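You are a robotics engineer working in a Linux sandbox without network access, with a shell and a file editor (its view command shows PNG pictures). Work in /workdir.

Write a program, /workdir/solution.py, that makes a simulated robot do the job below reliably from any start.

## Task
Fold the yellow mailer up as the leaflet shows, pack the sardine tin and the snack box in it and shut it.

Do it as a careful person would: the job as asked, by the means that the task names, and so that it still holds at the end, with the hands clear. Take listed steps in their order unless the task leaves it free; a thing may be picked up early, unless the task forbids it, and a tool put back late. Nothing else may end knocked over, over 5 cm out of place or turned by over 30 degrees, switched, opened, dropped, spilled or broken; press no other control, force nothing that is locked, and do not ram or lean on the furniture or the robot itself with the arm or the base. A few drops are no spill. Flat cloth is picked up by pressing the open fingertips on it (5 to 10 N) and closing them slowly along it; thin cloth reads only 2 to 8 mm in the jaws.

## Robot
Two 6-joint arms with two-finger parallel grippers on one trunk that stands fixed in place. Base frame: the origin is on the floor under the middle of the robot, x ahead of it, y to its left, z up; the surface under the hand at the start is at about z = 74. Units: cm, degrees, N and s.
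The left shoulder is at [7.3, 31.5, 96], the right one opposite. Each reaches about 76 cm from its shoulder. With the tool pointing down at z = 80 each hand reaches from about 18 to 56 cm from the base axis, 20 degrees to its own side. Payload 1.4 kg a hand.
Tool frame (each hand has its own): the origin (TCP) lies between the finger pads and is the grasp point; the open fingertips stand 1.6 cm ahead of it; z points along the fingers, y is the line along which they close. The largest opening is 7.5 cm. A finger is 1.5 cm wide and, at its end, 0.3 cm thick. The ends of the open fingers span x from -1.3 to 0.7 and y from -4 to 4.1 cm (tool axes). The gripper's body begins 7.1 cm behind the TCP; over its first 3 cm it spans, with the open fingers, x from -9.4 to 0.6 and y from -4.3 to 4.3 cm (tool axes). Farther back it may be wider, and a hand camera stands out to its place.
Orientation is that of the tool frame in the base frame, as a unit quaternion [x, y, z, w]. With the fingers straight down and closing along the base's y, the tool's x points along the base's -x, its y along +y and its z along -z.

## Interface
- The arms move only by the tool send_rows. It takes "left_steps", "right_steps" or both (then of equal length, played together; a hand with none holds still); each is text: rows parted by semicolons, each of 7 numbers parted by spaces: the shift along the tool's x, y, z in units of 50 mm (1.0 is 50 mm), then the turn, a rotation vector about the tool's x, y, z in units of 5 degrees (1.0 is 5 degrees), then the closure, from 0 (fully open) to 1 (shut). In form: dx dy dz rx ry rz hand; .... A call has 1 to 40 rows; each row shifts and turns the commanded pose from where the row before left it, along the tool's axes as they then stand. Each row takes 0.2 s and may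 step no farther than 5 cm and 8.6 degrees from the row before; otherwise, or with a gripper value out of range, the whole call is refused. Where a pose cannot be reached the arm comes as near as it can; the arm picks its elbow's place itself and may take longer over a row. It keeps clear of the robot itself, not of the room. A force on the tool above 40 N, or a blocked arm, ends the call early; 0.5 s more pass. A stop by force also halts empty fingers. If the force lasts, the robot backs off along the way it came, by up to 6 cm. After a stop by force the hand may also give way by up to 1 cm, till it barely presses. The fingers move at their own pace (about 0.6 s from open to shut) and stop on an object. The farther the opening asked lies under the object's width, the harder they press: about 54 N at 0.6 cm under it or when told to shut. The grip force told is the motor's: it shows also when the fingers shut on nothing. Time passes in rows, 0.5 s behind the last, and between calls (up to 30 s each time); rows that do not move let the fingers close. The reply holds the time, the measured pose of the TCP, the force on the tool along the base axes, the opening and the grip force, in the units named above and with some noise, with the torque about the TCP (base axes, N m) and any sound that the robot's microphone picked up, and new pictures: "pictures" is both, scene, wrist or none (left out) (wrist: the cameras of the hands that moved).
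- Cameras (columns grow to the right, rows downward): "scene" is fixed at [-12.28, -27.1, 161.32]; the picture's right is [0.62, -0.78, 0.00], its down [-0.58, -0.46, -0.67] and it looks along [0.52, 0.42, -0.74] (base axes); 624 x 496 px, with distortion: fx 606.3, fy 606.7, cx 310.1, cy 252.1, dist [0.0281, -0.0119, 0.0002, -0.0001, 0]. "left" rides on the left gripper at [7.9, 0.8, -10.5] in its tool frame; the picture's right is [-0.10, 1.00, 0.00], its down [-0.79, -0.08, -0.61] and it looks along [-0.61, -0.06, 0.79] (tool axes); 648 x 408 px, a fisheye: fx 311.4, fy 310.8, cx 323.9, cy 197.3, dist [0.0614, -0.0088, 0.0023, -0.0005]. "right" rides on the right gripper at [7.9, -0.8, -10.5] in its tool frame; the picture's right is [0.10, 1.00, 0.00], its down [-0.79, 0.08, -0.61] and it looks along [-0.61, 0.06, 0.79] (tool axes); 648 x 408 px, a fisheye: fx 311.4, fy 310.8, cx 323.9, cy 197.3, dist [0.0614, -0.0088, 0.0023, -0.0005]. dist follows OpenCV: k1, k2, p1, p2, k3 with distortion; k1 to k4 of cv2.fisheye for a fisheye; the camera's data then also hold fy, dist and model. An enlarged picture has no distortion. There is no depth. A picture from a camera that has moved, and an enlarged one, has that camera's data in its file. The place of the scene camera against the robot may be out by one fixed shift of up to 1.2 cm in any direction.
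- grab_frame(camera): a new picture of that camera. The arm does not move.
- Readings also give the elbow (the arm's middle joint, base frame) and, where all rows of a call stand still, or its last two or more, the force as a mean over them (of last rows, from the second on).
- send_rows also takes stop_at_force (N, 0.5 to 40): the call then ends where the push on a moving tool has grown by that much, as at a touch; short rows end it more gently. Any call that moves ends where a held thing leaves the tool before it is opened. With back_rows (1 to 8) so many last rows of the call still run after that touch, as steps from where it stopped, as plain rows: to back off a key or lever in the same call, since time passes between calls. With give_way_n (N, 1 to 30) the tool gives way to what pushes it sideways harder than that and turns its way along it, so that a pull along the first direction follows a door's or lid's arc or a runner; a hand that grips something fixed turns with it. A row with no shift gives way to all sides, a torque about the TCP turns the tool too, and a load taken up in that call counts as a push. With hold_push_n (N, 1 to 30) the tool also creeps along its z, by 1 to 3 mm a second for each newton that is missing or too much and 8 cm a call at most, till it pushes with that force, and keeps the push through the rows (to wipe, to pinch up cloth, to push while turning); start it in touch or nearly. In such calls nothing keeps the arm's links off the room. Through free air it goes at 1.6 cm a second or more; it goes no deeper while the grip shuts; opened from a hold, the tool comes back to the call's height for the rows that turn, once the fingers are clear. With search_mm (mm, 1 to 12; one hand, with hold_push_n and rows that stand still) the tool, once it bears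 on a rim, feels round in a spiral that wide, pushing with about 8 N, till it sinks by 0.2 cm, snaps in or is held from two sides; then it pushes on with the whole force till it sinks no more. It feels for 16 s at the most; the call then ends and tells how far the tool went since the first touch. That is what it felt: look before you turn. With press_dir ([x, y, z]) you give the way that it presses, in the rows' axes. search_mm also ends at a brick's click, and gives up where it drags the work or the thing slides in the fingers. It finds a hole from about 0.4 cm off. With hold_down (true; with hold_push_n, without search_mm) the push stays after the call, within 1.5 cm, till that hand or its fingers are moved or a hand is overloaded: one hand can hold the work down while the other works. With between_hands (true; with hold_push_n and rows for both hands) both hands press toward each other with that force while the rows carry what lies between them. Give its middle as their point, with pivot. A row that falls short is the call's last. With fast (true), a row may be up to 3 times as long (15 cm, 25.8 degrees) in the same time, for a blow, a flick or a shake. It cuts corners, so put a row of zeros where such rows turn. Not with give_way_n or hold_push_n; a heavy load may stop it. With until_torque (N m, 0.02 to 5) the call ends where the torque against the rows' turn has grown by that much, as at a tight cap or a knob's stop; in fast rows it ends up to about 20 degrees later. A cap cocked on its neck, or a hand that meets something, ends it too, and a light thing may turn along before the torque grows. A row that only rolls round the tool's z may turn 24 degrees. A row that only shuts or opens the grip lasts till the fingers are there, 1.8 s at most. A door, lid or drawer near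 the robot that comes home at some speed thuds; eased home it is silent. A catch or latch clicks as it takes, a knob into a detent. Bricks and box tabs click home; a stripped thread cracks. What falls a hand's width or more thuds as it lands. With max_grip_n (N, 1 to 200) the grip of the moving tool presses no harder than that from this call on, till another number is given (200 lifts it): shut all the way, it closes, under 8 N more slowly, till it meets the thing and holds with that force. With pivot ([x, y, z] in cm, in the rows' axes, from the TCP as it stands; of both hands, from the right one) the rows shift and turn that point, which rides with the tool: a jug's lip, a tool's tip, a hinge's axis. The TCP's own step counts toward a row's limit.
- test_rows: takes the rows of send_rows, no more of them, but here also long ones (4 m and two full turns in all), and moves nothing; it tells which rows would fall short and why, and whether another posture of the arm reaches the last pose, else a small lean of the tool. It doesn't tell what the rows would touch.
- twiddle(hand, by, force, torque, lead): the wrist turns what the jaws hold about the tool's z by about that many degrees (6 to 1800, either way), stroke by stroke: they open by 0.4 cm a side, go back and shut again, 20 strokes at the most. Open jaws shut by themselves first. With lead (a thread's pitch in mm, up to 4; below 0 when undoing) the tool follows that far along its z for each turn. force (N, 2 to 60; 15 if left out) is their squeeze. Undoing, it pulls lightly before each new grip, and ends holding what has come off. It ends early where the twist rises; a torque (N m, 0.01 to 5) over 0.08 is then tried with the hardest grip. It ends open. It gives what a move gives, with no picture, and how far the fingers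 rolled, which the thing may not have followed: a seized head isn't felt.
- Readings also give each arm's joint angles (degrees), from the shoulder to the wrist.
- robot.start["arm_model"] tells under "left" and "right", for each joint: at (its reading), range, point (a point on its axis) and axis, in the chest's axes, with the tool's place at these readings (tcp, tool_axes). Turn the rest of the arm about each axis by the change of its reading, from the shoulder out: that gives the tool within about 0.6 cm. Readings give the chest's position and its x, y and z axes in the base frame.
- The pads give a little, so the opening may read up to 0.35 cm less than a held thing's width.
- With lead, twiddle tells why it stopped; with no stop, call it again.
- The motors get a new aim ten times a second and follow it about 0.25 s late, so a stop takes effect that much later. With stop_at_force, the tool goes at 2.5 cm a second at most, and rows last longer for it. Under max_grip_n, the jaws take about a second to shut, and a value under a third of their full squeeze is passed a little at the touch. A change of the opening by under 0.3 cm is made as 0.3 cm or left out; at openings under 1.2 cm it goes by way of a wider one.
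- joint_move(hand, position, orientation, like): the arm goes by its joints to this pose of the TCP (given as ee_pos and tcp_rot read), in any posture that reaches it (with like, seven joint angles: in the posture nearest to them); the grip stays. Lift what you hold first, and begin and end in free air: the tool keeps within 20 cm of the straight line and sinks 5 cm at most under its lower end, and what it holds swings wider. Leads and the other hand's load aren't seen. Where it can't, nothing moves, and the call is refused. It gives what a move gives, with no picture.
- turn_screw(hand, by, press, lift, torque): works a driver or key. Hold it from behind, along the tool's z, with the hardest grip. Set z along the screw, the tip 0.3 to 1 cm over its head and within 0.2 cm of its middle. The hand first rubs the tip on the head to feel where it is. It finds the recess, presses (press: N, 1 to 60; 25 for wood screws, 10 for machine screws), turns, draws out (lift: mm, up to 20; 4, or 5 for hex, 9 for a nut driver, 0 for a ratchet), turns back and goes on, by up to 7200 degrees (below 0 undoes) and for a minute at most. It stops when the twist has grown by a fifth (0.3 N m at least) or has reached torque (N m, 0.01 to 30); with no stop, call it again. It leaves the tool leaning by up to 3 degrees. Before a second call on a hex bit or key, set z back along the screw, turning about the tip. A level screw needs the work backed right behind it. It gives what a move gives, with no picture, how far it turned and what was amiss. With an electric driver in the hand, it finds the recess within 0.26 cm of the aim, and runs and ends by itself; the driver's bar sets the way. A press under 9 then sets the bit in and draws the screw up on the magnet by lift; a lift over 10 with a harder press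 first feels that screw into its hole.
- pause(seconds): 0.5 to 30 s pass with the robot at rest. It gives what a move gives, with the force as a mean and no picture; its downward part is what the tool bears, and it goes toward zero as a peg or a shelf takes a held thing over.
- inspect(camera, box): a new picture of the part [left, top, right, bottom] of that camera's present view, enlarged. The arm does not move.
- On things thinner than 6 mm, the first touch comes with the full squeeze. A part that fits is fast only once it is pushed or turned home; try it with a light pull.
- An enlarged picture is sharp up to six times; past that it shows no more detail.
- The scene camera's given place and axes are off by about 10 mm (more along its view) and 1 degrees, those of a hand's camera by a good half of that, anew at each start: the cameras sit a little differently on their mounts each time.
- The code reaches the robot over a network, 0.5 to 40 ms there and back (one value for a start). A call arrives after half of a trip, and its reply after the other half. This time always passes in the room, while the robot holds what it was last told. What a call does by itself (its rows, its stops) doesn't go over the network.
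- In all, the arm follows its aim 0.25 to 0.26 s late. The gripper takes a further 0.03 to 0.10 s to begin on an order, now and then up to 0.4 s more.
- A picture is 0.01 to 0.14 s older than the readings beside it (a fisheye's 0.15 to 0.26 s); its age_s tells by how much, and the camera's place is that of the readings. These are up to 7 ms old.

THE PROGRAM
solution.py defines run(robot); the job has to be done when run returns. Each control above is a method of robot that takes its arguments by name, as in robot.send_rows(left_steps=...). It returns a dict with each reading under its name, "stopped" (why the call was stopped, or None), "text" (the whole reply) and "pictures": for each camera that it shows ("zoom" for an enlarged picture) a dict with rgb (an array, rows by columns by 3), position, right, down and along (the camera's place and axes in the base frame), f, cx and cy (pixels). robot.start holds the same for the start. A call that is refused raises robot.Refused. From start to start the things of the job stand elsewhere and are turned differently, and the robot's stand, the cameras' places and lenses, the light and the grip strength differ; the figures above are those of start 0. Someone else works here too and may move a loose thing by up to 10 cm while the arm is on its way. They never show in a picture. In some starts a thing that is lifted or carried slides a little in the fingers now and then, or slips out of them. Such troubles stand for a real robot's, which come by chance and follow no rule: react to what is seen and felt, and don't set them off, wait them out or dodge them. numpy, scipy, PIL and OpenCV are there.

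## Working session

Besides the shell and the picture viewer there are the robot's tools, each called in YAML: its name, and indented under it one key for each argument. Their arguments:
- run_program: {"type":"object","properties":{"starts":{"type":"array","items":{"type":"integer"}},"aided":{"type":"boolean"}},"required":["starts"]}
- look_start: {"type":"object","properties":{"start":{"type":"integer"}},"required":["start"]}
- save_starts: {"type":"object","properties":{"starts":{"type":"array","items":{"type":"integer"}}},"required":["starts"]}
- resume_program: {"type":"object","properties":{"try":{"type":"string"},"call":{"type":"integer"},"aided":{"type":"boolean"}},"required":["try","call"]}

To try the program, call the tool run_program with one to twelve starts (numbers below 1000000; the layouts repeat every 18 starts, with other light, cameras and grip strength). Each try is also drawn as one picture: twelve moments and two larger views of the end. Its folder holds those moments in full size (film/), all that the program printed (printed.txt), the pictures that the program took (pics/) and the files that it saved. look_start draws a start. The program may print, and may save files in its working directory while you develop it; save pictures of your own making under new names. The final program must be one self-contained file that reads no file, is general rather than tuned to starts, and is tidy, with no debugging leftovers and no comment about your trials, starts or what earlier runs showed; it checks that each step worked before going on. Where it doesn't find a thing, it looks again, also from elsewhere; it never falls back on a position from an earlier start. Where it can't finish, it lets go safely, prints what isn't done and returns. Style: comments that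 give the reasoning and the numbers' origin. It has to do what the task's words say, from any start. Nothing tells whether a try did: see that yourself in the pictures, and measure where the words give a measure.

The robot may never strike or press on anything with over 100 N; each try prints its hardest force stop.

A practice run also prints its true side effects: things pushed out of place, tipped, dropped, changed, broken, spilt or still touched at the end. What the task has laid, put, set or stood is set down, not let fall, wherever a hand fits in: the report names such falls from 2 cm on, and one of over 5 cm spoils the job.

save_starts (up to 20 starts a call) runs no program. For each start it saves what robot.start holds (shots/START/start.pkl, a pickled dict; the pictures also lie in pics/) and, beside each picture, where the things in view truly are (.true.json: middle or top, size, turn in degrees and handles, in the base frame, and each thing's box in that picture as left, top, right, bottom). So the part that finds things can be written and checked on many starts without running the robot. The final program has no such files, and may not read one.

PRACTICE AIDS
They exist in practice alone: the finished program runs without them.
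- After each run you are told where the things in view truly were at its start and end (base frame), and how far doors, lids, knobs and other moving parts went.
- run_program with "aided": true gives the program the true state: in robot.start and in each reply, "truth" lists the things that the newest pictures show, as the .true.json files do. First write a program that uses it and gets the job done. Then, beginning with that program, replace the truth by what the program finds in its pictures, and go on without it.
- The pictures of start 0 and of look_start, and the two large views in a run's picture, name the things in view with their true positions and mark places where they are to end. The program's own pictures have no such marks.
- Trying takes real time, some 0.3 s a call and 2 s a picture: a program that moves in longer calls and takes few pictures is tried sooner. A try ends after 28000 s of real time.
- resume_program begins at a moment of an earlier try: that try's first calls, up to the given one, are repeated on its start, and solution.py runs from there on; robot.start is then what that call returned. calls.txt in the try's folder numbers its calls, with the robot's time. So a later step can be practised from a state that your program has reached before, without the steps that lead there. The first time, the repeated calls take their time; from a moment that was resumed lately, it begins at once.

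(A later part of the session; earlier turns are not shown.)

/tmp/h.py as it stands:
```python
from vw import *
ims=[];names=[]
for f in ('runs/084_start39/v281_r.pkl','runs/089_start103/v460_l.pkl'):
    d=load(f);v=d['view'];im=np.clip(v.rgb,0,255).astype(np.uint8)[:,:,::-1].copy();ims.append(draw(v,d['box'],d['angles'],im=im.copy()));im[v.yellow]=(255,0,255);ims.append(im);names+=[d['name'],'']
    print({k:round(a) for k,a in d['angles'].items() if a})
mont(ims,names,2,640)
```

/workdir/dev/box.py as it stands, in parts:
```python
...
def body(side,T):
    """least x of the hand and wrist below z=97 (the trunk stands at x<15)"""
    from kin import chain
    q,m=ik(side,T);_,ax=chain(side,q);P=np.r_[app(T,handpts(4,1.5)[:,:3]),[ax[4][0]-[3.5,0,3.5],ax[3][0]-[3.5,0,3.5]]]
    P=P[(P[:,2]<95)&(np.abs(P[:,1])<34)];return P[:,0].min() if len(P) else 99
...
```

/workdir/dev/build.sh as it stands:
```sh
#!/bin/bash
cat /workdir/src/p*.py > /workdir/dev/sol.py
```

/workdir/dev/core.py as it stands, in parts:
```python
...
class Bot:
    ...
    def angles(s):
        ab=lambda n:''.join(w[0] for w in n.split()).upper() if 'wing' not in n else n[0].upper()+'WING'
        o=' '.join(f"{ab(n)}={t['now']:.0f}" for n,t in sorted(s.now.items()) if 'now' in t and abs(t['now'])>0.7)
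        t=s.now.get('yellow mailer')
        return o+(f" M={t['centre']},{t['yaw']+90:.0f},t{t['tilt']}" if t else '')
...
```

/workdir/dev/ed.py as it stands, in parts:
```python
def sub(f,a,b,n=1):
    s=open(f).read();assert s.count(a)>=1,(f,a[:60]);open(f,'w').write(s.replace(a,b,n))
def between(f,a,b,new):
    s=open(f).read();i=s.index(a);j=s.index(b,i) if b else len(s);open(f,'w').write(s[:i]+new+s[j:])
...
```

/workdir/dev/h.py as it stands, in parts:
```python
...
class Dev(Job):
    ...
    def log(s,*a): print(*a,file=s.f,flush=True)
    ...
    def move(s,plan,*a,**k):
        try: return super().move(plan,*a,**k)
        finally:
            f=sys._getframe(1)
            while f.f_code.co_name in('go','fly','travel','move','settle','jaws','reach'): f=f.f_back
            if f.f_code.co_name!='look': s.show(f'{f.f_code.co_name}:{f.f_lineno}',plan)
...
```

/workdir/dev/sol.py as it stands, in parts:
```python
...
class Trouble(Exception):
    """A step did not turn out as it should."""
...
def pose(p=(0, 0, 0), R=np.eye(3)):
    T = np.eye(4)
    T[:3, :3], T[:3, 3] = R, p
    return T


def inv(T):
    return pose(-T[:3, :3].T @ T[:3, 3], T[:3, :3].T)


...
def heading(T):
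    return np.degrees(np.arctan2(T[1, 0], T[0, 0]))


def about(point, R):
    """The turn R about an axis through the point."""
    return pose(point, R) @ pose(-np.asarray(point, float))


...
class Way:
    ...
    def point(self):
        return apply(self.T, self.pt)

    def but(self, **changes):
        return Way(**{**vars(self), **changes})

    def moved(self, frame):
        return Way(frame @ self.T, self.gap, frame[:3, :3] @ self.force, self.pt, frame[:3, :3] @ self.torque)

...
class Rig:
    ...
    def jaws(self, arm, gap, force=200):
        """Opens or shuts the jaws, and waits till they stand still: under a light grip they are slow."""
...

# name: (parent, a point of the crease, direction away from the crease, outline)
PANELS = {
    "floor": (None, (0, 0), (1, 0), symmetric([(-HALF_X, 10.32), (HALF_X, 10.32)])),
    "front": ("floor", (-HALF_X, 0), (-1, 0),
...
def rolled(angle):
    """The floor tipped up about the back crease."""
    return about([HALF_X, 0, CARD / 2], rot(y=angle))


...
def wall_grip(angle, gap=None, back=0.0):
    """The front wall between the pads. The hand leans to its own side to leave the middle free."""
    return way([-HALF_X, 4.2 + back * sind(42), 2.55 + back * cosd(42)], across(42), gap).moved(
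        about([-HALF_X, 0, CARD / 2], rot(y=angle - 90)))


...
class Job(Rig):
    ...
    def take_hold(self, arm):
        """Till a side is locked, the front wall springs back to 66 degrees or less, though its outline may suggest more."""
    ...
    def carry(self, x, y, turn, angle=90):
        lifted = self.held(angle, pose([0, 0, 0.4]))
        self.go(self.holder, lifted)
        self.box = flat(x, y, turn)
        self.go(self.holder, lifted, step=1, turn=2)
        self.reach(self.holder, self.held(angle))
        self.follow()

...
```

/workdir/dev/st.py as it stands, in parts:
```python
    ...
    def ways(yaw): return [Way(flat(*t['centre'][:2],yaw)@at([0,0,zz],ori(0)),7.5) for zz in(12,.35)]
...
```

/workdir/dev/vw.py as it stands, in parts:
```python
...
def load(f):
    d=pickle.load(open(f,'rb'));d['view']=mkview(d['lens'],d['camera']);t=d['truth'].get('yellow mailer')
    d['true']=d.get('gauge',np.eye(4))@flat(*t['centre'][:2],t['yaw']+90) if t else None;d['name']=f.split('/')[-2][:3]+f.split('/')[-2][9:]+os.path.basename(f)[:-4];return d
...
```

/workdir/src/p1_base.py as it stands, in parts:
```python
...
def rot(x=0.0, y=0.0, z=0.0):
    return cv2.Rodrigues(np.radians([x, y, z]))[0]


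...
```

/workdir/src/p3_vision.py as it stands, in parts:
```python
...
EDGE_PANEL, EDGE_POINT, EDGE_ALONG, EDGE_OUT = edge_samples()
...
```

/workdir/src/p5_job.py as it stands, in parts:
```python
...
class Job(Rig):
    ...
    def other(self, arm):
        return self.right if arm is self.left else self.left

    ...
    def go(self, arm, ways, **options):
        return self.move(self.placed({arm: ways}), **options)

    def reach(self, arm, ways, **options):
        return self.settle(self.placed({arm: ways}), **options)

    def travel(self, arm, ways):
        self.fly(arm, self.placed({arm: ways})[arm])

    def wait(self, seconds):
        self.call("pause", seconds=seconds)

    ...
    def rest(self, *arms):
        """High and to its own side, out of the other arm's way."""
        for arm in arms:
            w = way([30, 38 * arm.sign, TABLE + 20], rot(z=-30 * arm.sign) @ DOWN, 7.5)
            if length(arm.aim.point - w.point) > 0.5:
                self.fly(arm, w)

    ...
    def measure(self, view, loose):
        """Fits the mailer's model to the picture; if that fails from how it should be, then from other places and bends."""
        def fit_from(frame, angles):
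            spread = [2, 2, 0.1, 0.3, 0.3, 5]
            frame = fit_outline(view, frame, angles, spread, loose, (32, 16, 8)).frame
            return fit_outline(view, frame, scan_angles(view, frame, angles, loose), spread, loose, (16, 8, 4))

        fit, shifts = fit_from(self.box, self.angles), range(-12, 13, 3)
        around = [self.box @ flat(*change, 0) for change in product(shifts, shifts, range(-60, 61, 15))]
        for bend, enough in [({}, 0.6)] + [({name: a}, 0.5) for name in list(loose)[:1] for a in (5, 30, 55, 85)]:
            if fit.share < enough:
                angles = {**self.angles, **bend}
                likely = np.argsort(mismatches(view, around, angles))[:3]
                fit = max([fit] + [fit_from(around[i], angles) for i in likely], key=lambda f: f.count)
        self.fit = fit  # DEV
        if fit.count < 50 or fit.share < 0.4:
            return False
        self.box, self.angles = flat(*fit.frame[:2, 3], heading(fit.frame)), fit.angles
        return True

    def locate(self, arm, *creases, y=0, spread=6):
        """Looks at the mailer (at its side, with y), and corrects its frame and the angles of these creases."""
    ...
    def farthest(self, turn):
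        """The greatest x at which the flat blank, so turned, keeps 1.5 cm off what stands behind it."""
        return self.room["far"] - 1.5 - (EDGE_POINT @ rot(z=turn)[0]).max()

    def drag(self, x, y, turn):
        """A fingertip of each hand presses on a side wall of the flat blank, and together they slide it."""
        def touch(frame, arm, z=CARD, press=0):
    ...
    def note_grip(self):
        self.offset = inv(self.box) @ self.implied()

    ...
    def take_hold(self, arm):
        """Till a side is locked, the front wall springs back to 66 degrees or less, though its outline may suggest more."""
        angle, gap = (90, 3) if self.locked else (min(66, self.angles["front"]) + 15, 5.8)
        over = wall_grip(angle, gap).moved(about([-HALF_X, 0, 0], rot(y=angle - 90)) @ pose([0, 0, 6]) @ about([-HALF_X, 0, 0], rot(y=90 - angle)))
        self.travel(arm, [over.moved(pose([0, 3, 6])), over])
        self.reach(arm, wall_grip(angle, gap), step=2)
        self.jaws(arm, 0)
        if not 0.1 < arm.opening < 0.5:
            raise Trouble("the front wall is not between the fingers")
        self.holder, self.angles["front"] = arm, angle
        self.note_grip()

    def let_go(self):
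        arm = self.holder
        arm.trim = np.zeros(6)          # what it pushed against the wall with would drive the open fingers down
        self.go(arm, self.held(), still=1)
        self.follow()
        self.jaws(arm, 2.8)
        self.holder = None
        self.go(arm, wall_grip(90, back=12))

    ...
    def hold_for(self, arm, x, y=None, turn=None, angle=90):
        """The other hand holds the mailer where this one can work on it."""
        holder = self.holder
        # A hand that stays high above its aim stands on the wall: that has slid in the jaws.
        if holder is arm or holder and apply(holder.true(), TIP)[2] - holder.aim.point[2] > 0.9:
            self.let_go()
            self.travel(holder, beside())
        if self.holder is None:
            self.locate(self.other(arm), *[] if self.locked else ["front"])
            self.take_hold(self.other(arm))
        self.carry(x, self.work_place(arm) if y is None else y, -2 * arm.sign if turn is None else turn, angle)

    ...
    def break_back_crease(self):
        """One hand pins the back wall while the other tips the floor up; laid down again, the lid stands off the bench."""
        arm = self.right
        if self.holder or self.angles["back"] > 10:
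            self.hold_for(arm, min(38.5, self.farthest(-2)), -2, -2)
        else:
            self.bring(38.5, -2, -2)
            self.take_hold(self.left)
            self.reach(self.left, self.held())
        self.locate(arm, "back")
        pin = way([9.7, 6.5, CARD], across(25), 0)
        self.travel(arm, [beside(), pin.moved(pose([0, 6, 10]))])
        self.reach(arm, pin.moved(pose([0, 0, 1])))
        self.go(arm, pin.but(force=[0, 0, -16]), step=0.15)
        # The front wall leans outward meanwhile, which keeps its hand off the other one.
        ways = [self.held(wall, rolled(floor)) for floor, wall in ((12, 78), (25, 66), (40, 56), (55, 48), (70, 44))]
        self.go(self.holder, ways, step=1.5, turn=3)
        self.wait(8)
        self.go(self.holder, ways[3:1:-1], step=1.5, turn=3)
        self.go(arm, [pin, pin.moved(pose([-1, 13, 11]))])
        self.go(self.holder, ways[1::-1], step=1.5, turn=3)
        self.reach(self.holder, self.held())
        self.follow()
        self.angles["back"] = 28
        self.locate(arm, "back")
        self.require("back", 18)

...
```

View /tmp/v.png

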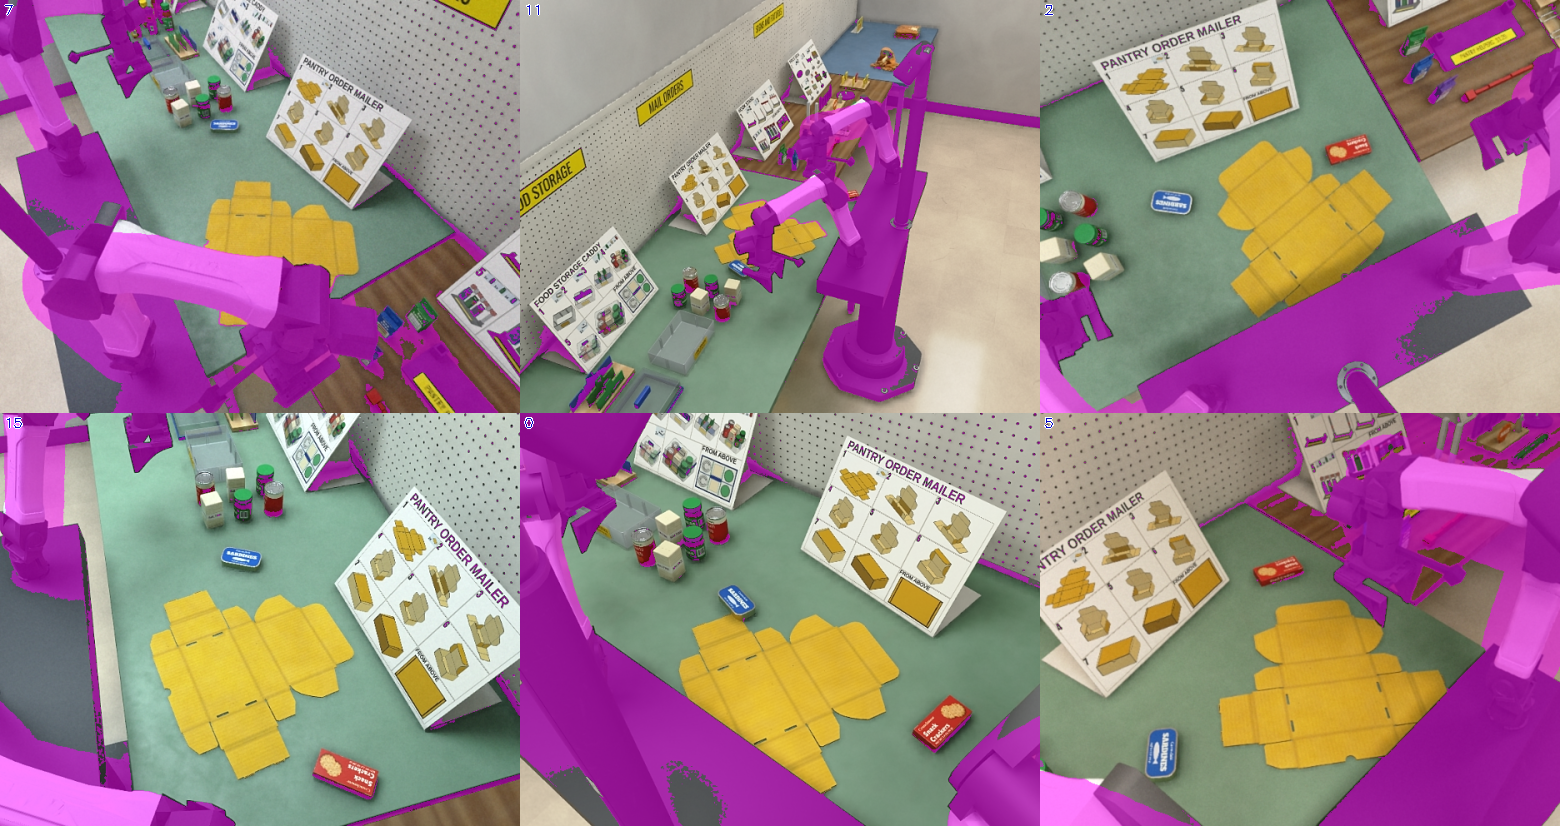

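```bash
cd /workdir; cat > /tmp/e.py <<'E'
from ed import *
sub(B,'''# name: (parent, a point of the crease, direction away from the crease, outline)
''','''# name: (parent, a point of the crease, direction away from the crease, outline). The floor's "crease" is the
# back one: the mailer can tip about it, since a half-raised lid weighs as much as all the rest.
''')
sub(B,'''"floor": (None, (0, 0), (1, 0),''','''"floor": (None, (HALF_X, 0), (-1, 0),''')
sub(J,'''        """The greatest x at which the flat blank, so turned, keeps 1.5 cm off what stands behind it."""
        return self.room["far"] - 1.5 - (EDGE_POINT @ rot(z=turn)[0]).max()
''','''        """The greatest x at which the flat blank, so turned, keeps 1.5 cm off what stands behind it.

        Nearer than 31.2 cm, the hand that takes the front wall would meet the robot's body."""
        return max(31.2, self.room["far"] - 1.5 - (EDGE_POINT @ rot(z=turn)[0]).max())
''')
between(J,'''        over = wall_grip(angle, gap).moved(about(''','''    def let_go(self):''','''        tipped, self.angles["floor"] = rolled(np.clip(self.angles["floor"], 0, 30)), 0
        grip = wall_grip(angle, gap).moved(tipped)
        over = grip.moved(pose(tipped[:3, :3] @ rot(y=angle - 90) @ [0, 0, 6]))
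        self.travel(arm, [over.moved(pose([0, 3, 6])), over])
        self.reach(arm, grip, step=2)
        self.jaws(arm, 0)
        if not 0.1 < arm.opening < 0.5:
            raise Trouble("the front wall is not between the fingers")
        if grip.point[2] > 3:
            self.go(arm, wall_grip(angle), step=1)
        self.holder, self.angles["front"] = arm, angle
        self.note_grip()

''')
sub(J,'''            self.locate(self.other(arm), *[] if self.locked else ["front"])
''','''            loose = [] if self.locked else ["back", "front"]
            self.angles["front"] = 90 if self.locked else min(66, self.angles["front"])
            self.locate(self.other(arm), *["floor"] * (self.angles["back"] < 50), *loose)
''')
sub(J,'''for name in list(loose)[:1] for a in''','''for name in list(loose)[:2] for a in''')
sub(J,'''        self.go(self.holder, ways, step=1.5, turn=3)
        self.wait(8)
''','''        self.angles["back"] = 25
        self.go(self.holder, ways, step=1.5, turn=3)
        self.wait(8)
''')
sub(J,'''        self.angles["back"] = 28
''','')
E
cat dev/ed.py; PYTHONPATH=dev python3 /tmp/e.py; sed -n '/def take_hold/,/def carry/p' src/p5_job.py; cat dev/exp.py
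```

```text
def sub(f,a,b,n=1):
    s=open(f).read();assert s.count(a)>=1,(f,a[:60]);open(f,'w').write(s.replace(a,b,n))
def between(f,a,b,new):
    s=open(f).read();i=s.index(a);j=s.index(b,i) if b else len(s);open(f,'w').write(s[:i]+new+s[j:])
J='/workdir/src/p5_job.py';V='/workdir/src/p3_vision.py';B='/workdir/src/p1_base.py';W='/workdir/src/p4_ways.py'
    def take_hold(self, arm):
        """Till a side is locked, the front wall springs back to 66 degrees or less, though its outline may suggest more."""
        angle, gap = (90, 3) if self.locked else (min(66, self.angles["front"]) + 15, 5.8)
        over = wall_grip(angle, gap).moved(about([-HALF_X, 0, 0], rot(y=angle - 90)) @ pose([0, 0, 6]) @ about([-HALF_X, 0, 0], rot(y=90 - angle)))
        self.travel(arm, [over.moved(pose([0, 3, 6])), over])
        self.reach(arm, wall_grip(angle, gap), step=2)
        self.jaws(arm, 0)
        if not 0.1 < arm.opening < 0.5:
            raise Trouble("the front wall is not between the fingers")
        self.holder, self.angles["front"] = arm, angle
        self.note_grip()

    def let_go(self):
        arm = self.holder
        arm.trim = np.zeros(6)          # what it pushed against the wall with would drive the open fingers down
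        self.go(arm, self.held(), still=1)
        self.follow()
        self.jaws(arm, 2.8)
        self.holder = None
        self.go(arm, wall_grip(90, back=12))

    def carry(self, x, y, turn, angle=90):
from h import *
def run(robot):
    Dev(robot).run()Traceback (most recent call last):
  File "/tmp/e.py", line 2, in <module>
    sub(B,'''# name: (parent, a point of the crease, direction away from the crease, outline)
    ~~~^^^^^^^^^^^^^^^^^^^^^^^^^^^^^^^^^^^^^^^^^^^^^^^^^^^^^^^^^^^^^^^^^^^^^^^^^^^^^^^^^^^^^^
    ''','''# name: (parent, a point of the crease, direction away from the crease, outline). The floor's "crease" is the
    ^^^^^^^^^^^^^^^^^^^^^^^^^^^^^^^^^^^^^^^^^^^^^^^^^^^^^^^^^^^^^^^^^^^^^^^^^^^^^^^^^^^^^^^^^^^^^^^^^^^^^^^^^^^^^^^^^^^^
    # back one: the mailer can tip about it, since a half-raised lid weighs as much as all the rest.
    ^^^^^^^^^^^^^^^^^^^^^^^^^^^^^^^^^^^^^^^^^^^^^^^^^^^^^^^^^^^^^^^^^^^^^^^^^^^^^^^^^^^^^^^^^^^^^^^^
    ''')
    ^^^^
  File "/workdir/dev/ed.py", line 2, in sub
    s=open(f).read();assert s.count(a)>=1,(f,a[:60]);open(f,'w').write(s.replace(a,b,n))
                            ^^^^^^^^^^^^^
AssertionError: ('/workdir/src/p1_base.py', '# name: (parent, a point of the crease, direction away from ')
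```

```bash
cd /workdir; echo "X='/workdir/src/p2_box.py'" >> dev/ed.py; sed -i 's/^sub(B,/sub(X,/' /tmp/e.py; PYTHONPATH=dev python3 /tmp/e.py; sed -n '/def take_hold/,/def carry/p' src/p5_job.py; sed -n '/def hold_for/,/---- folding/p' src/p5_job.py
cat > /tmp/a.py <<'E'
from vw import *
import time
for r,fs in (('112_start130',['v314_l','v317_l']),('112_start131',['v330_l','v343_l','v346_l'])):
  for f in fs:
    D=load(f'/workdir/runs/{r}/{f}.pkl');v=D['view']
    j=Job.__new__(Job);j.box=D['box'];j.angles={**D['angles'],'front':66}
    t=time.time();ok=j.measure(v,dict.fromkeys(['floor','back','front'],6));E=inv(D['true'])@j.box
    print(r,f,ok,j.fit.count,round(j.fit.share,2),E[:2,3],round(heading(E),1),{k:round(j.angles[k],1) for k in('floor','back','front')},D['truth']['yellow mailer']['tilt'],round(time.time()-t,1))
E
dev/py /tmp/a.py
```

```text
    def take_hold(self, arm):
        """Till a side is locked, the front wall springs back to 66 degrees or less, though its outline may suggest more."""
        angle, gap = (90, 3) if self.locked else (min(66, self.angles["front"]) + 15, 5.8)
        tipped, self.angles["floor"] = rolled(np.clip(self.angles["floor"], 0, 30)), 0
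        grip = wall_grip(angle, gap).moved(tipped)
        over = grip.moved(pose(tipped[:3, :3] @ rot(y=angle - 90) @ [0, 0, 6]))
        self.travel(arm, [over.moved(pose([0, 3, 6])), over])
        self.reach(arm, grip, step=2)
        self.jaws(arm, 0)
        if not 0.1 < arm.opening < 0.5:
            raise Trouble("the front wall is not between the fingers")
        if grip.point[2] > 3:
            self.go(arm, wall_grip(angle), step=1)
        self.holder, self.angles["front"] = arm, angle
        self.note_grip()

    def let_go(self):
        arm = self.holder
        arm.trim = np.zeros(6)          # what it pushed against the wall with would drive the open fingers down
        self.go(arm, self.held(), still=1)
        self.follow()
        self.jaws(arm, 2.8)
        self.holder = None
        self.go(arm, wall_grip(90, back=12))

    def carry(self, x, y, turn, angle=90):
    def hold_for(self, arm, x, y=None, turn=None, angle=90):
        """The other hand holds the mailer where this one can work on it."""
        holder = self.holder
        # A hand that stays high above its aim stands on the wall: that has slid in the jaws.
        if holder is arm or holder and apply(holder.true(), TIP)[2] - holder.aim.point[2] > 0.9:
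            self.let_go()
            self.travel(holder, beside())
        if self.holder is None:
            loose = [] if self.locked else ["back", "front"]
            self.angles["front"] = 90 if self.locked else min(66, self.angles["front"])
            self.locate(self.other(arm), *["floor"] * (self.angles["back"] < 50), *loose)
            self.take_hold(self.other(arm))
        self.carry(x, self.work_place(arm) if y is None else y, -2 * arm.sign if turn is None else turn, angle)

    # ---- folding
112_start130 v314_l True 163 0.94 [-0.45  0.05] -0.8 {'floor': np.float64(17.6), 'back': np.float64(21.0), 'front': np.float64(66.0)} 19 0.1
112_start130 v317_l True 155 0.85 [-0.17 -0.1 ] -0.5 {'floor': np.float64(19.3), 'back': np.float64(23.1), 'front': np.float64(79.6)} 19 0.1
112_start131 v330_l True 190 0.9 [-0.61  0.09] -0.2 {'floor': np.float64(19.7), 'back': np.float64(19.3), 'front': np.float64(66.2)} 21 0.1
112_start131 v343_l True 121 0.74 [-0.28  0.27] -0.7 {'floor': np.float64(12.9), 'back': np.float64(18.3), 'front': np.float64(80.0)} 13 0.5
112_start131 v346_l True 104 0.72 [-0.15 -0.04] -0.8 {'floor': np.float64(0.5), 'back': np.float64(5.5), 'front': np.float64(76.7)} 13 0.1
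```

```bash
cd /workdir; cat > /tmp/e.py <<'E'
from ed import *
sub(J,'''        tipped, self.angles["floor"] = rolled(np.clip(self.angles["floor"], 0, 30)), 0
        grip = wall_grip(angle, gap).moved(tipped)
        over = grip.moved(pose(tipped[:3, :3] @ rot(y=angle - 90) @ [0, 0, 6]))
''','''        tipped, self.angles["floor"] = np.clip(self.angles["floor"], 0, 30), 0
        grip = wall_grip(angle, gap).moved(rolled(tipped))
        over = grip.moved(pose(rot(y=tipped + angle - 90) @ [0, 0, 6]))
''')
sub(J,'''        if grip.point[2] > 3:
''','''        if tipped > 2:
''')
E
PYTHONPATH=dev python3 /tmp/e.py; dev/build.sh; cat > dev/exp.py <<'E'
from h import *
def run(robot):
    Dev(robot,load=(112,6)).run(6,8)
E
```

```text
(no output)
```

resume_program:
  try: "112_start131"
  call: 323
  aided: true

```text
start 131: the program ran to its end; ended at 488 s after 4 calls; force stops 0; side effects: none; picture: runs/113_start131/film.png
truly, at the start (base frame, cm): yellow mailer middle [33.3, -17.0, 74.1], turned -127.0 degrees; sardine tin middle [49.4, 14.5, 75.0], turned 140.0 degrees; yellow mailer inside top [33.7, -17.2, 74.3], turned -127.0 degrees; snack box middle [70.7, -37.0, 75.0], turned 70.0 degrees; tomato paste can middle [50.2, 42.0, 78.3], turned -83.0 degrees; saltine stack middle [50.2, 33.2, 78.3], turned -83.0 degrees; yellow mailer right outer wall middle [25.3, -27.8, 74.1], turned to 0.0 degrees (shut 90.0, open 0.0); yellow mailer right back ear middle [33.1, -32.7, 74.1], turned to 0.0 degrees (shut 90.0, open 0.0); yellow mailer right wall top middle [23.2, -30.6, 74.1], turned to 0.0 degrees (shut 90.0, open 0.0); yellow mailer back wall middle [40.8, -22.5, 74.1], turned to -0.0 degrees (shut 90.0, open 0.0);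 yellow mailer right front ear middle [18.4, -21.7, 74.1], turned to -0.0 degrees (shut 90.0, open 0.0); yellow mailer right inner wall middle [21.2, -33.4, 74.1], turned to 0.0 degrees (shut 90.0, open 0.0); yellow mailer front wall middle [25.9, -11.4, 74.1], turned to 0.0 degrees (shut 90.0, open 0.0); yellow mailer right lid wing middle [41.3, -37.3, 74.1], turned to 0.0 degrees (shut 90.0, open 0.0); yellow mailer lid middle [48.1, -28.0, 74.1], turned to -0.0 degrees (shut 90.0, open 0.0); saltine stack middle [59.0, 42.0, 78.3], turned -97.0 degrees
truly, at the end (base frame, cm): yellow mailer middle [41.8, -6.6, 76.3], turned -96.0 degrees; sardine tin middle [34.9, 46.9, 75.0], turned 179.0 degrees; yellow mailer inside top [42.2, -6.6, 76.3], turned -96.0 degrees; snack box middle [34.4, 57.7, 75.0], turned -1.0 degrees; yellow mailer right front ear middle [34.7, -18.7, 81.5], turned to 0.5 degrees (shut 90.0, open 0.0); yellow mailer left inner wall middle [43.9, 13.7, 76.4], turned to 0.0 degrees (shut 90.0, open 0.0); yellow mailer front wall middle [35.9, -6.0, 81.6], turned to 67.2 degrees (shut 90.0, open 0.0); yellow mailer left wall top middle [43.5, 10.3, 76.4], turned to 0.1 degrees (shut 90.0, open 0.0); yellow mailer left front ear middle [37.2, 6.7, 81.5], turned to 0.0 degrees (shut 90.0, open 0.0); saltine stack middle [50.2, 33.2, 78.3], turned -83.0 degrees; yellow mailer left outer wall middle [43.1, 6.9, 76.4], turned to 0.5 degrees (shut 90.0, open 0.0); yellow mailer right outer wall middle [40.4, -20.0, 76.3], turned to 0.0 degrees (shut 90.0, open 0.0); yellow mailer right wall top middle [40.1, -23.5, 76.3], turned to 0.2 degrees (shut 90.0, open 0.0); salsa jar middle [59.0, 33.2, 78.0], turned -97.0 degrees; yellow mailer right inner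 wall middle [39.8, -26.9, 76.4], turned to -0.0 degrees (shut 90.0, open 0.0); yellow mailer left back ear middle [51.8, 5.2, 74.2], turned to 0.1 degrees (shut 90.0, open 0.0)
truly, parts that move: yellow mailer right outer wall turns from 90 (shut) to 0 (open) degrees: 0 at the start, 0 to 2 on the way, 0 at the end; yellow mailer right back ear turns from 90 (shut) to 0 (open) degrees: 0 at the start, 0 to 0.8 on the way, 0.8 at the end; yellow mailer right wall top turns from 90 (shut) to 0 (open) degrees: 0 at the start, 0 to 0.2 on the way, 0.2 at the end; yellow mailer back wall turns from 90 (shut) to 0 (open) degrees: -0 at the start, -0 to 47 on the way, 20.3 at the end; yellow mailer right front ear turns from 90 (shut) to 0 (open) degrees: -0 at the start, -0 to 0.5 on the way, 0.5 at the end; yellow mailer right inner wall turns from 90 (shut) to 0 (open) degrees: 0 at the start, 0 to 0 on the way, -0 at the end; yellow mailer front wall turns from 90 (shut) to 0 (open) degrees: 0 at the start, 0 to 118.7 on the way, 67.2 at the end; yellow mailer right lid wing turns from 90 (shut) to 0 (open) degrees: 0 at the start, 0 to 0.7 on the way, 0.7 at the end
```

```bash
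cd /workdir; cat runs/113_start131/printed.txt | tail; W=220 dev/lg 113 131 | tail -20
```

```text
SAVED 6 323
#324 let_go:1167 t484 L(-5.4,2.1,5.1)e(1.2,-1.7,2.6)F(-2,3,8) o0.23 | BW20 FW88 dM(1.1,-2.3,-1)
#325 jaws t485 L(-7.9,5.4,2.8)e(0.0,-0.3,0.2) o2.84 | BW20 FW68 dM(-0.1,-0.3,-1)t2
#326 let_go:1171 t486 L(-6.2,12.3,11.4) o2.84 | BW20 FW67 dM(0.3,-0.3,-1)t20
#327 hold_for:1191 t488 L(-2.0,27.0,14.1) o2.84 | FW67 dM(0.3,-0.3,-1)t20
6,8)
  File "/workdir/dev/h.py", line 24, in run
    if not s.attempt(name,f,*a): s.log('GAVE UP',name);break
  File "/workdir/dev/h.py", line 35, in attempt
    return super().attempt(name,g,*a)
  File "/workdir/dev/sol.py", line 1743, in attempt
    step(*arguments)
  File "/workdir/dev/h.py", line 32, in g
  File "/workdir/dev/sol.py", line 1257, in raise_back_wall
    self.hold_for(arm, 41, turn=-15, angle=100)
  File "/workdir/dev/sol.py", line 1195, in hold_for
    self.locate(self.other(arm), *["floor"] * (self.angles["back"] < 50), *loose)
TypeError: can't multiply sequence by non-int of type 'numpy.bool'
```

```bash
cd /workdir; cat > /tmp/e.py <<'E'
from ed import *
between(J,'''            loose = [] if self.locked else ["back", "front"]''','''            self.take_hold(self.other(arm))
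        self.carry(''','''            loose = [] if self.locked else ["floor", "back", "front"] if self.angles["back"] < 50 else ["front", "back"]
            self.angles["front"] = 90 if self.locked else min(66, self.angles["front"])
            self.locate(self.other(arm), *loose)
''')
E
PYTHONPATH=dev python3 /tmp/e.py; dev/build.sh
```

```text
(no output)
```

resume_program:
  try: "112_start131"
  call: 323
  aided: true

```text
start 131: the program ran to its end; ended at 635 s after 90 calls; force stops 0; side effects: mailer front is still touched; picture: runs/114_start131/film.png
truly, at the start (base frame, cm): yellow mailer middle [33.3, -17.0, 74.1], turned -127.0 degrees; sardine tin middle [49.4, 14.5, 75.0], turned 140.0 degrees; yellow mailer inside top [33.7, -17.2, 74.3], turned -127.0 degrees; snack box middle [70.7, -37.0, 75.0], turned 70.0 degrees; tomato paste can middle [50.2, 42.0, 78.3], turned -83.0 degrees; saltine stack middle [50.2, 33.2, 78.3], turned -83.0 degrees; yellow mailer right outer wall middle [25.3, -27.8, 74.1], turned to 0.0 degrees (shut 90.0, open 0.0); yellow mailer right back ear middle [33.1, -32.7, 74.1], turned to 0.0 degrees (shut 90.0, open 0.0); yellow mailer right wall top middle [23.2, -30.6, 74.1], turned to 0.0 degrees (shut 90.0, open 0.0); yellow mailer back wall middle [40.8, -22.5, 74.1], turned to -0.0 degrees (shut 90.0, open 0.0); yellow mailer right front ear middle [18.4, -21.7, 74.1], turned to -0.0 degrees (shut 90.0, open 0.0); yellow mailer right inner wall middle [21.2, -33.4, 74.1], turned to 0.0 degrees (shut 90.0, open 0.0); yellow mailer front wall middle [25.9, -11.4, 74.1], turned to 0.0 degrees (shut 90.0, open 0.0); yellow mailer right lid wing middle [41.3, -37.3, 74.1], turned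 to 0.0 degrees (shut 90.0, open 0.0); yellow mailer lid middle [48.1, -28.0, 74.1], turned to -0.0 degrees (shut 90.0, open 0.0); saltine stack middle [59.0, 42.0, 78.3], turned -97.0 degrees
truly, at the end (base frame, cm): yellow mailer middle [39.8, 2.2, 74.3], turned -88.0 degrees; sardine tin middle [34.9, 46.9, 75.0], turned 179.0 degrees; yellow mailer front wall middle [33.7, 2.0, 77.6], turned to 88.4 degrees (shut 90.0, open 0.0); yellow mailer left front ear middle [33.2, 14.7, 77.4], turned to 1.1 degrees (shut 90.0, open 0.0); yellow mailer left outer wall middle [39.3, 15.7, 74.3], turned to 0.6 degrees (shut 90.0, open 0.0); yellow mailer left wall top middle [39.2, 19.2, 74.3], turned to 1.2 degrees (shut 90.0, open 0.0); yellow mailer back wall middle [46.2, 2.4, 77.4], turned to 87.9 degrees (shut 90.0, open 0.0); yellow mailer left back ear middle [45.7, 15.2, 77.2], turned to -1.3 degrees (shut 90.0, open 0.0); yellow mailer right front ear middle [36.8, -7.9, 77.6], turned to 89.5 degrees (shut 90.0, open 0.0); yellow mailer right inner wall middle [40.3, -7.4, 77.6], turned to 88.8 degrees (shut 90.0, open 0.0); yellow mailer left inner wall middle [39.1, 22.6, 74.5], turned to 1.0 degrees (shut 90.0, open 0.0); yellow mailer lid middle [46.7, 2.5, 86.5], turned to 0.4 degrees (shut 90.0, open 0.0); yellow mailer left lid wing middle [46.2, 14.0, 86.5], turned to 0.1 degrees (shut 90.0, open 0.0); yellow mailer right wall top middle [40.4, -7.8, 80.7], turned to 90.6 degrees (shut 90.0, open 0.0); yellow mailer right outer wall middle [40.3, -8.1, 77.5], turned to 89.5 degrees (shut 90.0, open 0.0); yellow mailer right lid wing middle [46.7, -9.0, 86.6], turned to 10.6 degrees (shut 90.0, open 0.0)
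truly, parts that move: yellow mailer right outer wall turns from 90 (shut) to 0 (open) degrees: 0 at the start, 0 to 90.6 on the way, 89.5 at the end; yellow mailer right back ear turns from 90 (shut) to 0 (open) degrees: 0 at the start, -10.3 to 159.5 on the way, 89.5 at the end; yellow mailer right wall top turns from 90 (shut) to 0 (open) degrees: 0 at the start, 0 to 91 on the way, 90.6 at the end; yellow mailer back wall turns from 90 (shut) to 0 (open) degrees: -0 at the start, -0 to 140.9 on the way, 87.9 at the end; yellow mailer right front ear turns from 90 (shut) to 0 (open) degrees: -0 at the start, -0 to 160.4 on the way, 89.5 at the end; yellow mailer right inner wall turns from 90 (shut) to 0 (open) degrees: 0 at the start, 0 to 111.8 on the way, 88.8 at the end; yellow mailer front wall turns from 90 (shut) to 0 (open) degrees: 0 at the start, 0 to 97.4 on the way, 88.4 at the end; yellow mailer right lid wing turns from 90 (shut) to 0 (open) degrees: 0 at the start, 0 to 10.6 on the way, 10.6 at the end
```

```bash
cd /workdir; cat runs/114_start131/printed.txt | tail; W=200 dev/lg 114 131 | head -50; tail -3 runs/114_start131/log.txt
```

```text
SAVED 6 323
#324 let_go:1167 t484 L(-5.4,2.1,5.1)e(1.2,-1.7,2.5)F(-2,3,8) o0.23 | BW20 FW88 dM(1.1,-2.4,-2)
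#325 jaws t485 L(-7.3,5.2,3.4)e(0.6,-0.5,0.8) o2.84 | BW20 FW68 dM(-0.1,-0.4,-1)t3
#326 let_go:1171 t486 L(-6.2,12.2,11.4) o2.84 | BW20 FW67 dM(-0.2,0.3,-2)t21
#327 hold_for:1191 t488 L(-2.0,27.1,14.1) o2.84 | FW67 dM(-0.2,0.3,-2)t21
#328 locate:1074 t490 L(-5.7,8.2,20.1) o7.51 | BW20 FW67 dM(-0.2,0.3,-2)t21
  MEASURE err(-0.56,0.16,-0.2) prior(0.2,-0.3,2) floor 0>19.4/-99.0 back 20>19.0/20.4 front 66>66.0/67.2 185 0.93 
#331 take_hold:1154 t493 L(-4.0,4.2,12.4) o5.81 | BW20 FW67 dM(0.6,-0.2,0)t21
#332 take_hold:1155 t494 L(-5.1,4.3,6.6) o5.81 | BW20 FW67 dM(0.6,-0.2,0)t21
#334 jaws t496 L(-5.1,4.3,6.5) o0.22 | BW21 FW80 dM(0.4,-0.1,0)t21
#335 take_hold:1160 t497 L(-6.4,4.2,2.4) o0.22 | BW21 FW80 dM(0.2,-0.1,0)t1
#336 carry:1175 t499 L(-5.4,4.2,3.1)F(-6,1,2) o0.22 | BW21 FW95 dM(0.4,-0.4,0)t5
#337 carry:1177 t501 L(-5.3,4.0,3.2)e(0.3,-0.3,0.2) o0.22 | BW21 FW95 dM(0.5,-0.6,-0)t5
#338 carry:1178 t502 L(-5.4,4.0,2.7)e(0.2,-0.3,0.2) o0.22 | BW21 FW97 dM(0.4,-0.6,-0)t3
#339 carry:1178 t502 L(-5.3,4.1,2.7)e(0.3,-0.1,0.1) o0.22 | BW21 FW97 dM(0.5,-0.5,-0)t2
#340 carry:1178 t503 L(-5.3,4.2,2.6) o0.22 | BW21 FW97 dM(0.5,-0.4,-0)t2
#341 locate:1074 t504 R(-2.4,-9.6,20.3) o7.49 | BW21 FW97 dM(0.2,-0.3,0)t2
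  MEASURE err(-0.19,0.21,-0.1) prior(-0.2,0.3,-0) back 19>18.2/20.6 95 0.66 
#344 raise_back_wall:1261 t509 R(18.1,-20.5,9.1)F(-8,2,2) o0.0 | BW21 FW97 dM(0.2,-0.2,0)t2
#345 raise_back_wall:1262 t510 R(21.3,-17.4,3.2) o0.0 | BW21 FW97 dM(0.2,-0.2,0)t2
#346 raise_back_wall:1262 t511 R(21.1,-17.6,3.1)F(6,-1,-3) o0.0 | BW21 FW97 dM(0.2,-0.2,0)t2
#347 raise_back_wall:1263 t513 R(20.9,-10.7,3.0) o0.0 | BW22 FW97 rW2 dM(0.2,-0.1,0)t2
#348 raise_back_wall:1266 t519 R(1.3,-8.6,4.6)e(2.2,-1.1,0.0)F(5,-3,7) o0.0 L(-8.3,4.8,1.6)e(-0.6,0.5,-0.3)F(-2,4,3) o0.22 | BW139 FW48 L2 rBE-4 rW11 dM(-0.7,0.7,1)
#350 raise_back_wall:1270 t543 R(10.7,-9.0,13.7) o0.0 L(-6.5,4.3,2.4)e(-0.5,0.1,-0.2) o0.22 | BW82 FW91 rW11 dM(-0.5,-0.1,0)t1
#351 raise_back_wall:1272 t544 R(10.7,-20.1,13.7) o0.0 | BW82 FW91 rW11 dM(-0.5,-0.1,0)t1
#352 raise_back_wall:1273 t545 L(-6.5,4.3,2.4)e(-0.5,0.1,-0.2) o0.22 | BW82 FW91 rW11 dM(-0.5,-0.1,0)t1
#353 raise_back_wall:1273 t546 L(-6.3,4.4,2.5) o0.22 | BW81 FW90 rW11 dM(-0.2,-0.1,0)t1
#354 raise_back_wall:1273 t547 L(-6.0,4.4,2.3) o0.22 | BW80 FW90 rW11 dM(0.2,-0.1,0)
#355 raise_back_wall:1276 t549 R(-1.9,-27.0,14.0)F(5,-1,1) o3.01 | BW80 FW90 dM(0.1,-0.3,-0)
#356 locate:1074 t551 R(-2.7,-9.5,20.3)F(-3,-4,-2) o7.49 | BW80 FW90 rW11 dM(0.1,-0.3,-0)
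  MEASURE err(-0.08,0.21,-0.4) prior(-0.1,0.3,0) back 80>80.3/80.3 75 0.62 
SAVED 7 358
#359 carry:1175 t553 L(-6.0,4.3,2.9) o0.22 | BW80 FW87 rW11 dM(0.0,-0.1,0)t3
#360 carry:1177 t555 L(-5.9,4.3,3.1) o0.22 | BW80 FW86 rW11 dM(0.4,-0.0,1)t4
#361 carry:1178 t556 L(-5.9,4.3,2.7) o0.22 | BW80 FW87 rW11 dM(0.4,-0.0,1)t2
#362 carry:1178 t557 L(-5.9,4.3,2.5) o0.22 | BW80 FW88 rW11 dM(0.3,-0.0,1)t2
#363 locate:1074 t557 R(-5.3,-8.4,20.3)F(5,2,3) o7.49 | BW80 FW88 rW11 dM(0.2,-0.1,1)t2
  MEASURE err(-0.08,0.13,-0.4) prior(-0.1,0.1,-1) back 80>78.4/79.9 101 0.79 
#366 fold_ears:1283 t561 R(-8.0,-19.0,6.0) o0.0 | BW80 FW88 dM(0.1,-0.1,0)t2
#367 fold_ears:1285 t562 R(-7.9,-17.9,3.1) o0.0 | BW80 FW88 dM(0.1,-0.1,0)t2
#368 fold_ears:1286 t568 R(-3.7,-6.4,3.0)e(0.5,-0.4,-0.1) o0.0 | BW79 FW89 rFE160 rW11 dM(0.4,0.2,1)t1
#369 fold_ears:1287 t570 R(-1.0,-14.1,4.9) o0.0 | BW79 FW89 rW11 dM(0.3,0.1,1)t1
#370 fold_ears:1290 t573 R(9.1,-22.0,7.0)F(-9,5,2) o0.0 | BW79 FW89 rW11 dM(0.2,-0.1,1)t1
#371 fold_ears:1292 t574 R(8.3,-17.9,1.2) o0.0 | BW79 FW89 rW11 dM(0.2,-0.1,1)t1
#372 fold_ears:1293 t580 R(4.2,-6.0,2.1) o0.0 | BW73 FW89 rBE160 rW11 dM(-0.2,-0.1,0)t1
#373 fold_ears:1294 t582 R(2.0,-19.0,4.9)F(-4,3,2) o0.0 | BW73 FW89 rW11 dM(-0.2,-0.2,0)t1
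#374 fold_ears:1297 t585 R(-2.0,-27.0,13.9) o2.97 | BW73 FW89 dM(0.2,-0.1,0)t1
#375 locate:1074 t587 R(-5.4,-15.4,20.3) o7.47 | BW73 FW89 rW11 dM(0.2,-0.1,0)t1
  MEASURE err(-0.04,0.03,0.6) prior(-0.2,0.1,-0) back 78>71.5/73.3 right front ear 88>88.0/89.3 right back ear 88>88.1/88.6 120 0.72 
SAVED 8 377
#413 roll_side:1338 t635 R(-2.0,-27.1,14.0) o3.04 | BW88 FW88 dM(-0.3,-0.1,-1)t1
SAVED 9 413
DONE
```

```bash
cd /workdir; grep -h "left the tool" runs/0[7-9]*/log.txt runs/1*/log.txt | grep -v TROUBLE | awk '{print $2}' | cut -d: -f1 | sort | uniq -c; echo; grep -h "^TROUBLE" runs/08[4-9]*/log.txt runs/09*/log.txt runs/1*/log.txt | sed 's/\[.*//; s/row [0-9]*/row/; s/[0-9.]* N/ N/g' | cut -c1-110 | sort | uniq -c | sort -rn | head -40; echo; cat runs/088*/printed.txt runs/097*/printed.txt runs/101*/printed.txt | sed 's/row [0-9]*/row/; s/[0-9.]* N/ N/g' | cut -c1-120 | sort | uniq -c | sort -rn
```

```text
      1 deliver
      1 probe
     13 push
      7 raise_front_wall

     14 TROUBLE raise the back wall | the mailer is not where it should be 
      7 TROUBLE shut the lid | stopped in row (left hand): the held thing left the tool; the commanded pose is now the
      6 TROUBLE lay the snack box aside | the snack box can't be got hold of 
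      6 TROUBLE find the things | the blank doesn't show well enough 
      6 TROUBLE crease the back wall | an arm could not go on 
      5 TROUBLE raise the front wall | stopped in row (left hand): the force on the tool passed its limit at  N (the r
      5 TROUBLE pack the sardine tin | the left arm can't reach there 
      4 TROUBLE shut the lid | the lid doesn't go down 
      2 TROUBLE raise the front wall | stopped in row (left hand): the held thing left the tool; the commanded pose is
      2 TROUBLE pack the sardine tin | the sardine tin is not in the mailer 
      1 TROUBLE turn the blank | an arm could not go on 
      1 TROUBLE raise the back wall | the left arm can't reach there 
      1 TROUBLE raise the back wall | the front wall is not between the fingers 
      1 TROUBLE raise the back wall | stopped in row (left hand): the force on the tool passed its limit at  N (the re
      1 TROUBLE raise the back wall | stopped in row (left hand): the arm was blocked; the commanded pose is now the m
      1 TROUBLE lock the right wall | the right wall doesn't fold double 
      1 TROUBLE lock the right wall | on purpose 
      1 TROUBLE lock the left wall | the left wall doesn't fold double 
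      1 TROUBLE fold in the right wing | the right wing crease is bent by only 75 degrees 

     13 The mailer is packed and shut.
      7 Trying to lock the right wall: the right wall doesn't fold double.
      6 Trying to turn the blank: the left arm can't reach there.
      6 Trying to raise the front wall: the left arm can't reach there.
      6 Trying to raise the front wall: stopped in row (left hand): the force on the tool passed its limit at  N (the readings a
      4 Trying to fold in the left wing: the left wing crease is bent by only -0 degrees.
      3 Trying to shut the lid: the mailer is not where it should be.
      2 Trying to fold in the left wing: the left wing crease is bent by only 0 degrees.
      1 Trying to shut the lid: the lid crease is bent by only 8 degrees.
      1 Trying to shut the lid: the lid crease is bent by only 15 degrees.
      1 Trying to shut the lid: an arm could not go on.
      1 Trying to lock the right wall: the right tabs don't click.
      1 Trying to fold in the right wing: the right wing crease is bent by only 74 degrees.
      1 Not done: turn the blank, raise the front wall, crease the back wall, raise the back wall, fold in the right ears, lock 
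      1 Not done: shut the lid
      1 Not done: raise the front wall, crease the back wall, raise the back wall, fold in the right ears, lock the right wall, 
      1 Not done: lock the right wall, fold in the left ears, lock the left wall, pack the sardine tin, pack the snack box, fold
      1 Not done: fold in the left wing, fold in the tuck flap, shut the lid
```

```bash
cd /workdir; cat > dev/exp.py <<'E'
from h import *
class Slip(Dev):
    def lose(s,name):
        s.done=getattr(s,'done',())+(name,);a=s.holder;s.log('INJECT',name)
        s.jaws(a,2);s.move({a:a.aim.but(T=a.aim.T@pose([0,0,-6]))});s.jaws(a,0);raise Trouble('on purpose')
    def go(s,arm,ways,**k):
        f=sys._getframe(1).f_code.co_name;done=getattr(s,'done',())
        if f=='break_back_crease' and isinstance(ways,list) and len(ways)==5 and 'lift' not in done:
            super().go(arm,ways[:2 if s.start==135 else 5],**k);s.lose('lift')
        r=super().go(arm,ways,**k)
        if f=='draw_side_over' and arm is s.holder and 'heel' not in done and len(s.locked)==(s.start==136): s.lose('heel')
        return r
def run(robot):
    n=int(os.getcwd().split('start')[-1])
    (Slip if n in(135,136) else Dev)(robot).run()
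E
dev/build.sh; cat dev/sm
```

```text
#!/bin/bash
# summary: only notable lines.  sm try start...
t=$1;shift
for s in "$@"; do echo "== $s"; /workdir/dev/lg $t $s | grep -v '^#\|^SAVED' | python3 -c "
import sys,re
for l in sys.stdin:
    m=re.match(r'  MEASURE err\((.*?),(.*?),(.*?)\)',l)
    if m and 'REJ' not in l:
        e=[abs(float(x)) for x in m.groups()];A=[(float(a),float(b)) for a,b in re.findall(r'>(-?[\d.]+)/(-?[\d.]+)',l)]
        if max(e[:2])<.6 and e[2]<2.2 and all(abs(a-b)<4 or min(a,b)>78 and abs(a-b)<9 for a,b in A): continue
    print(l.rstrip()[:150])
"; done
```

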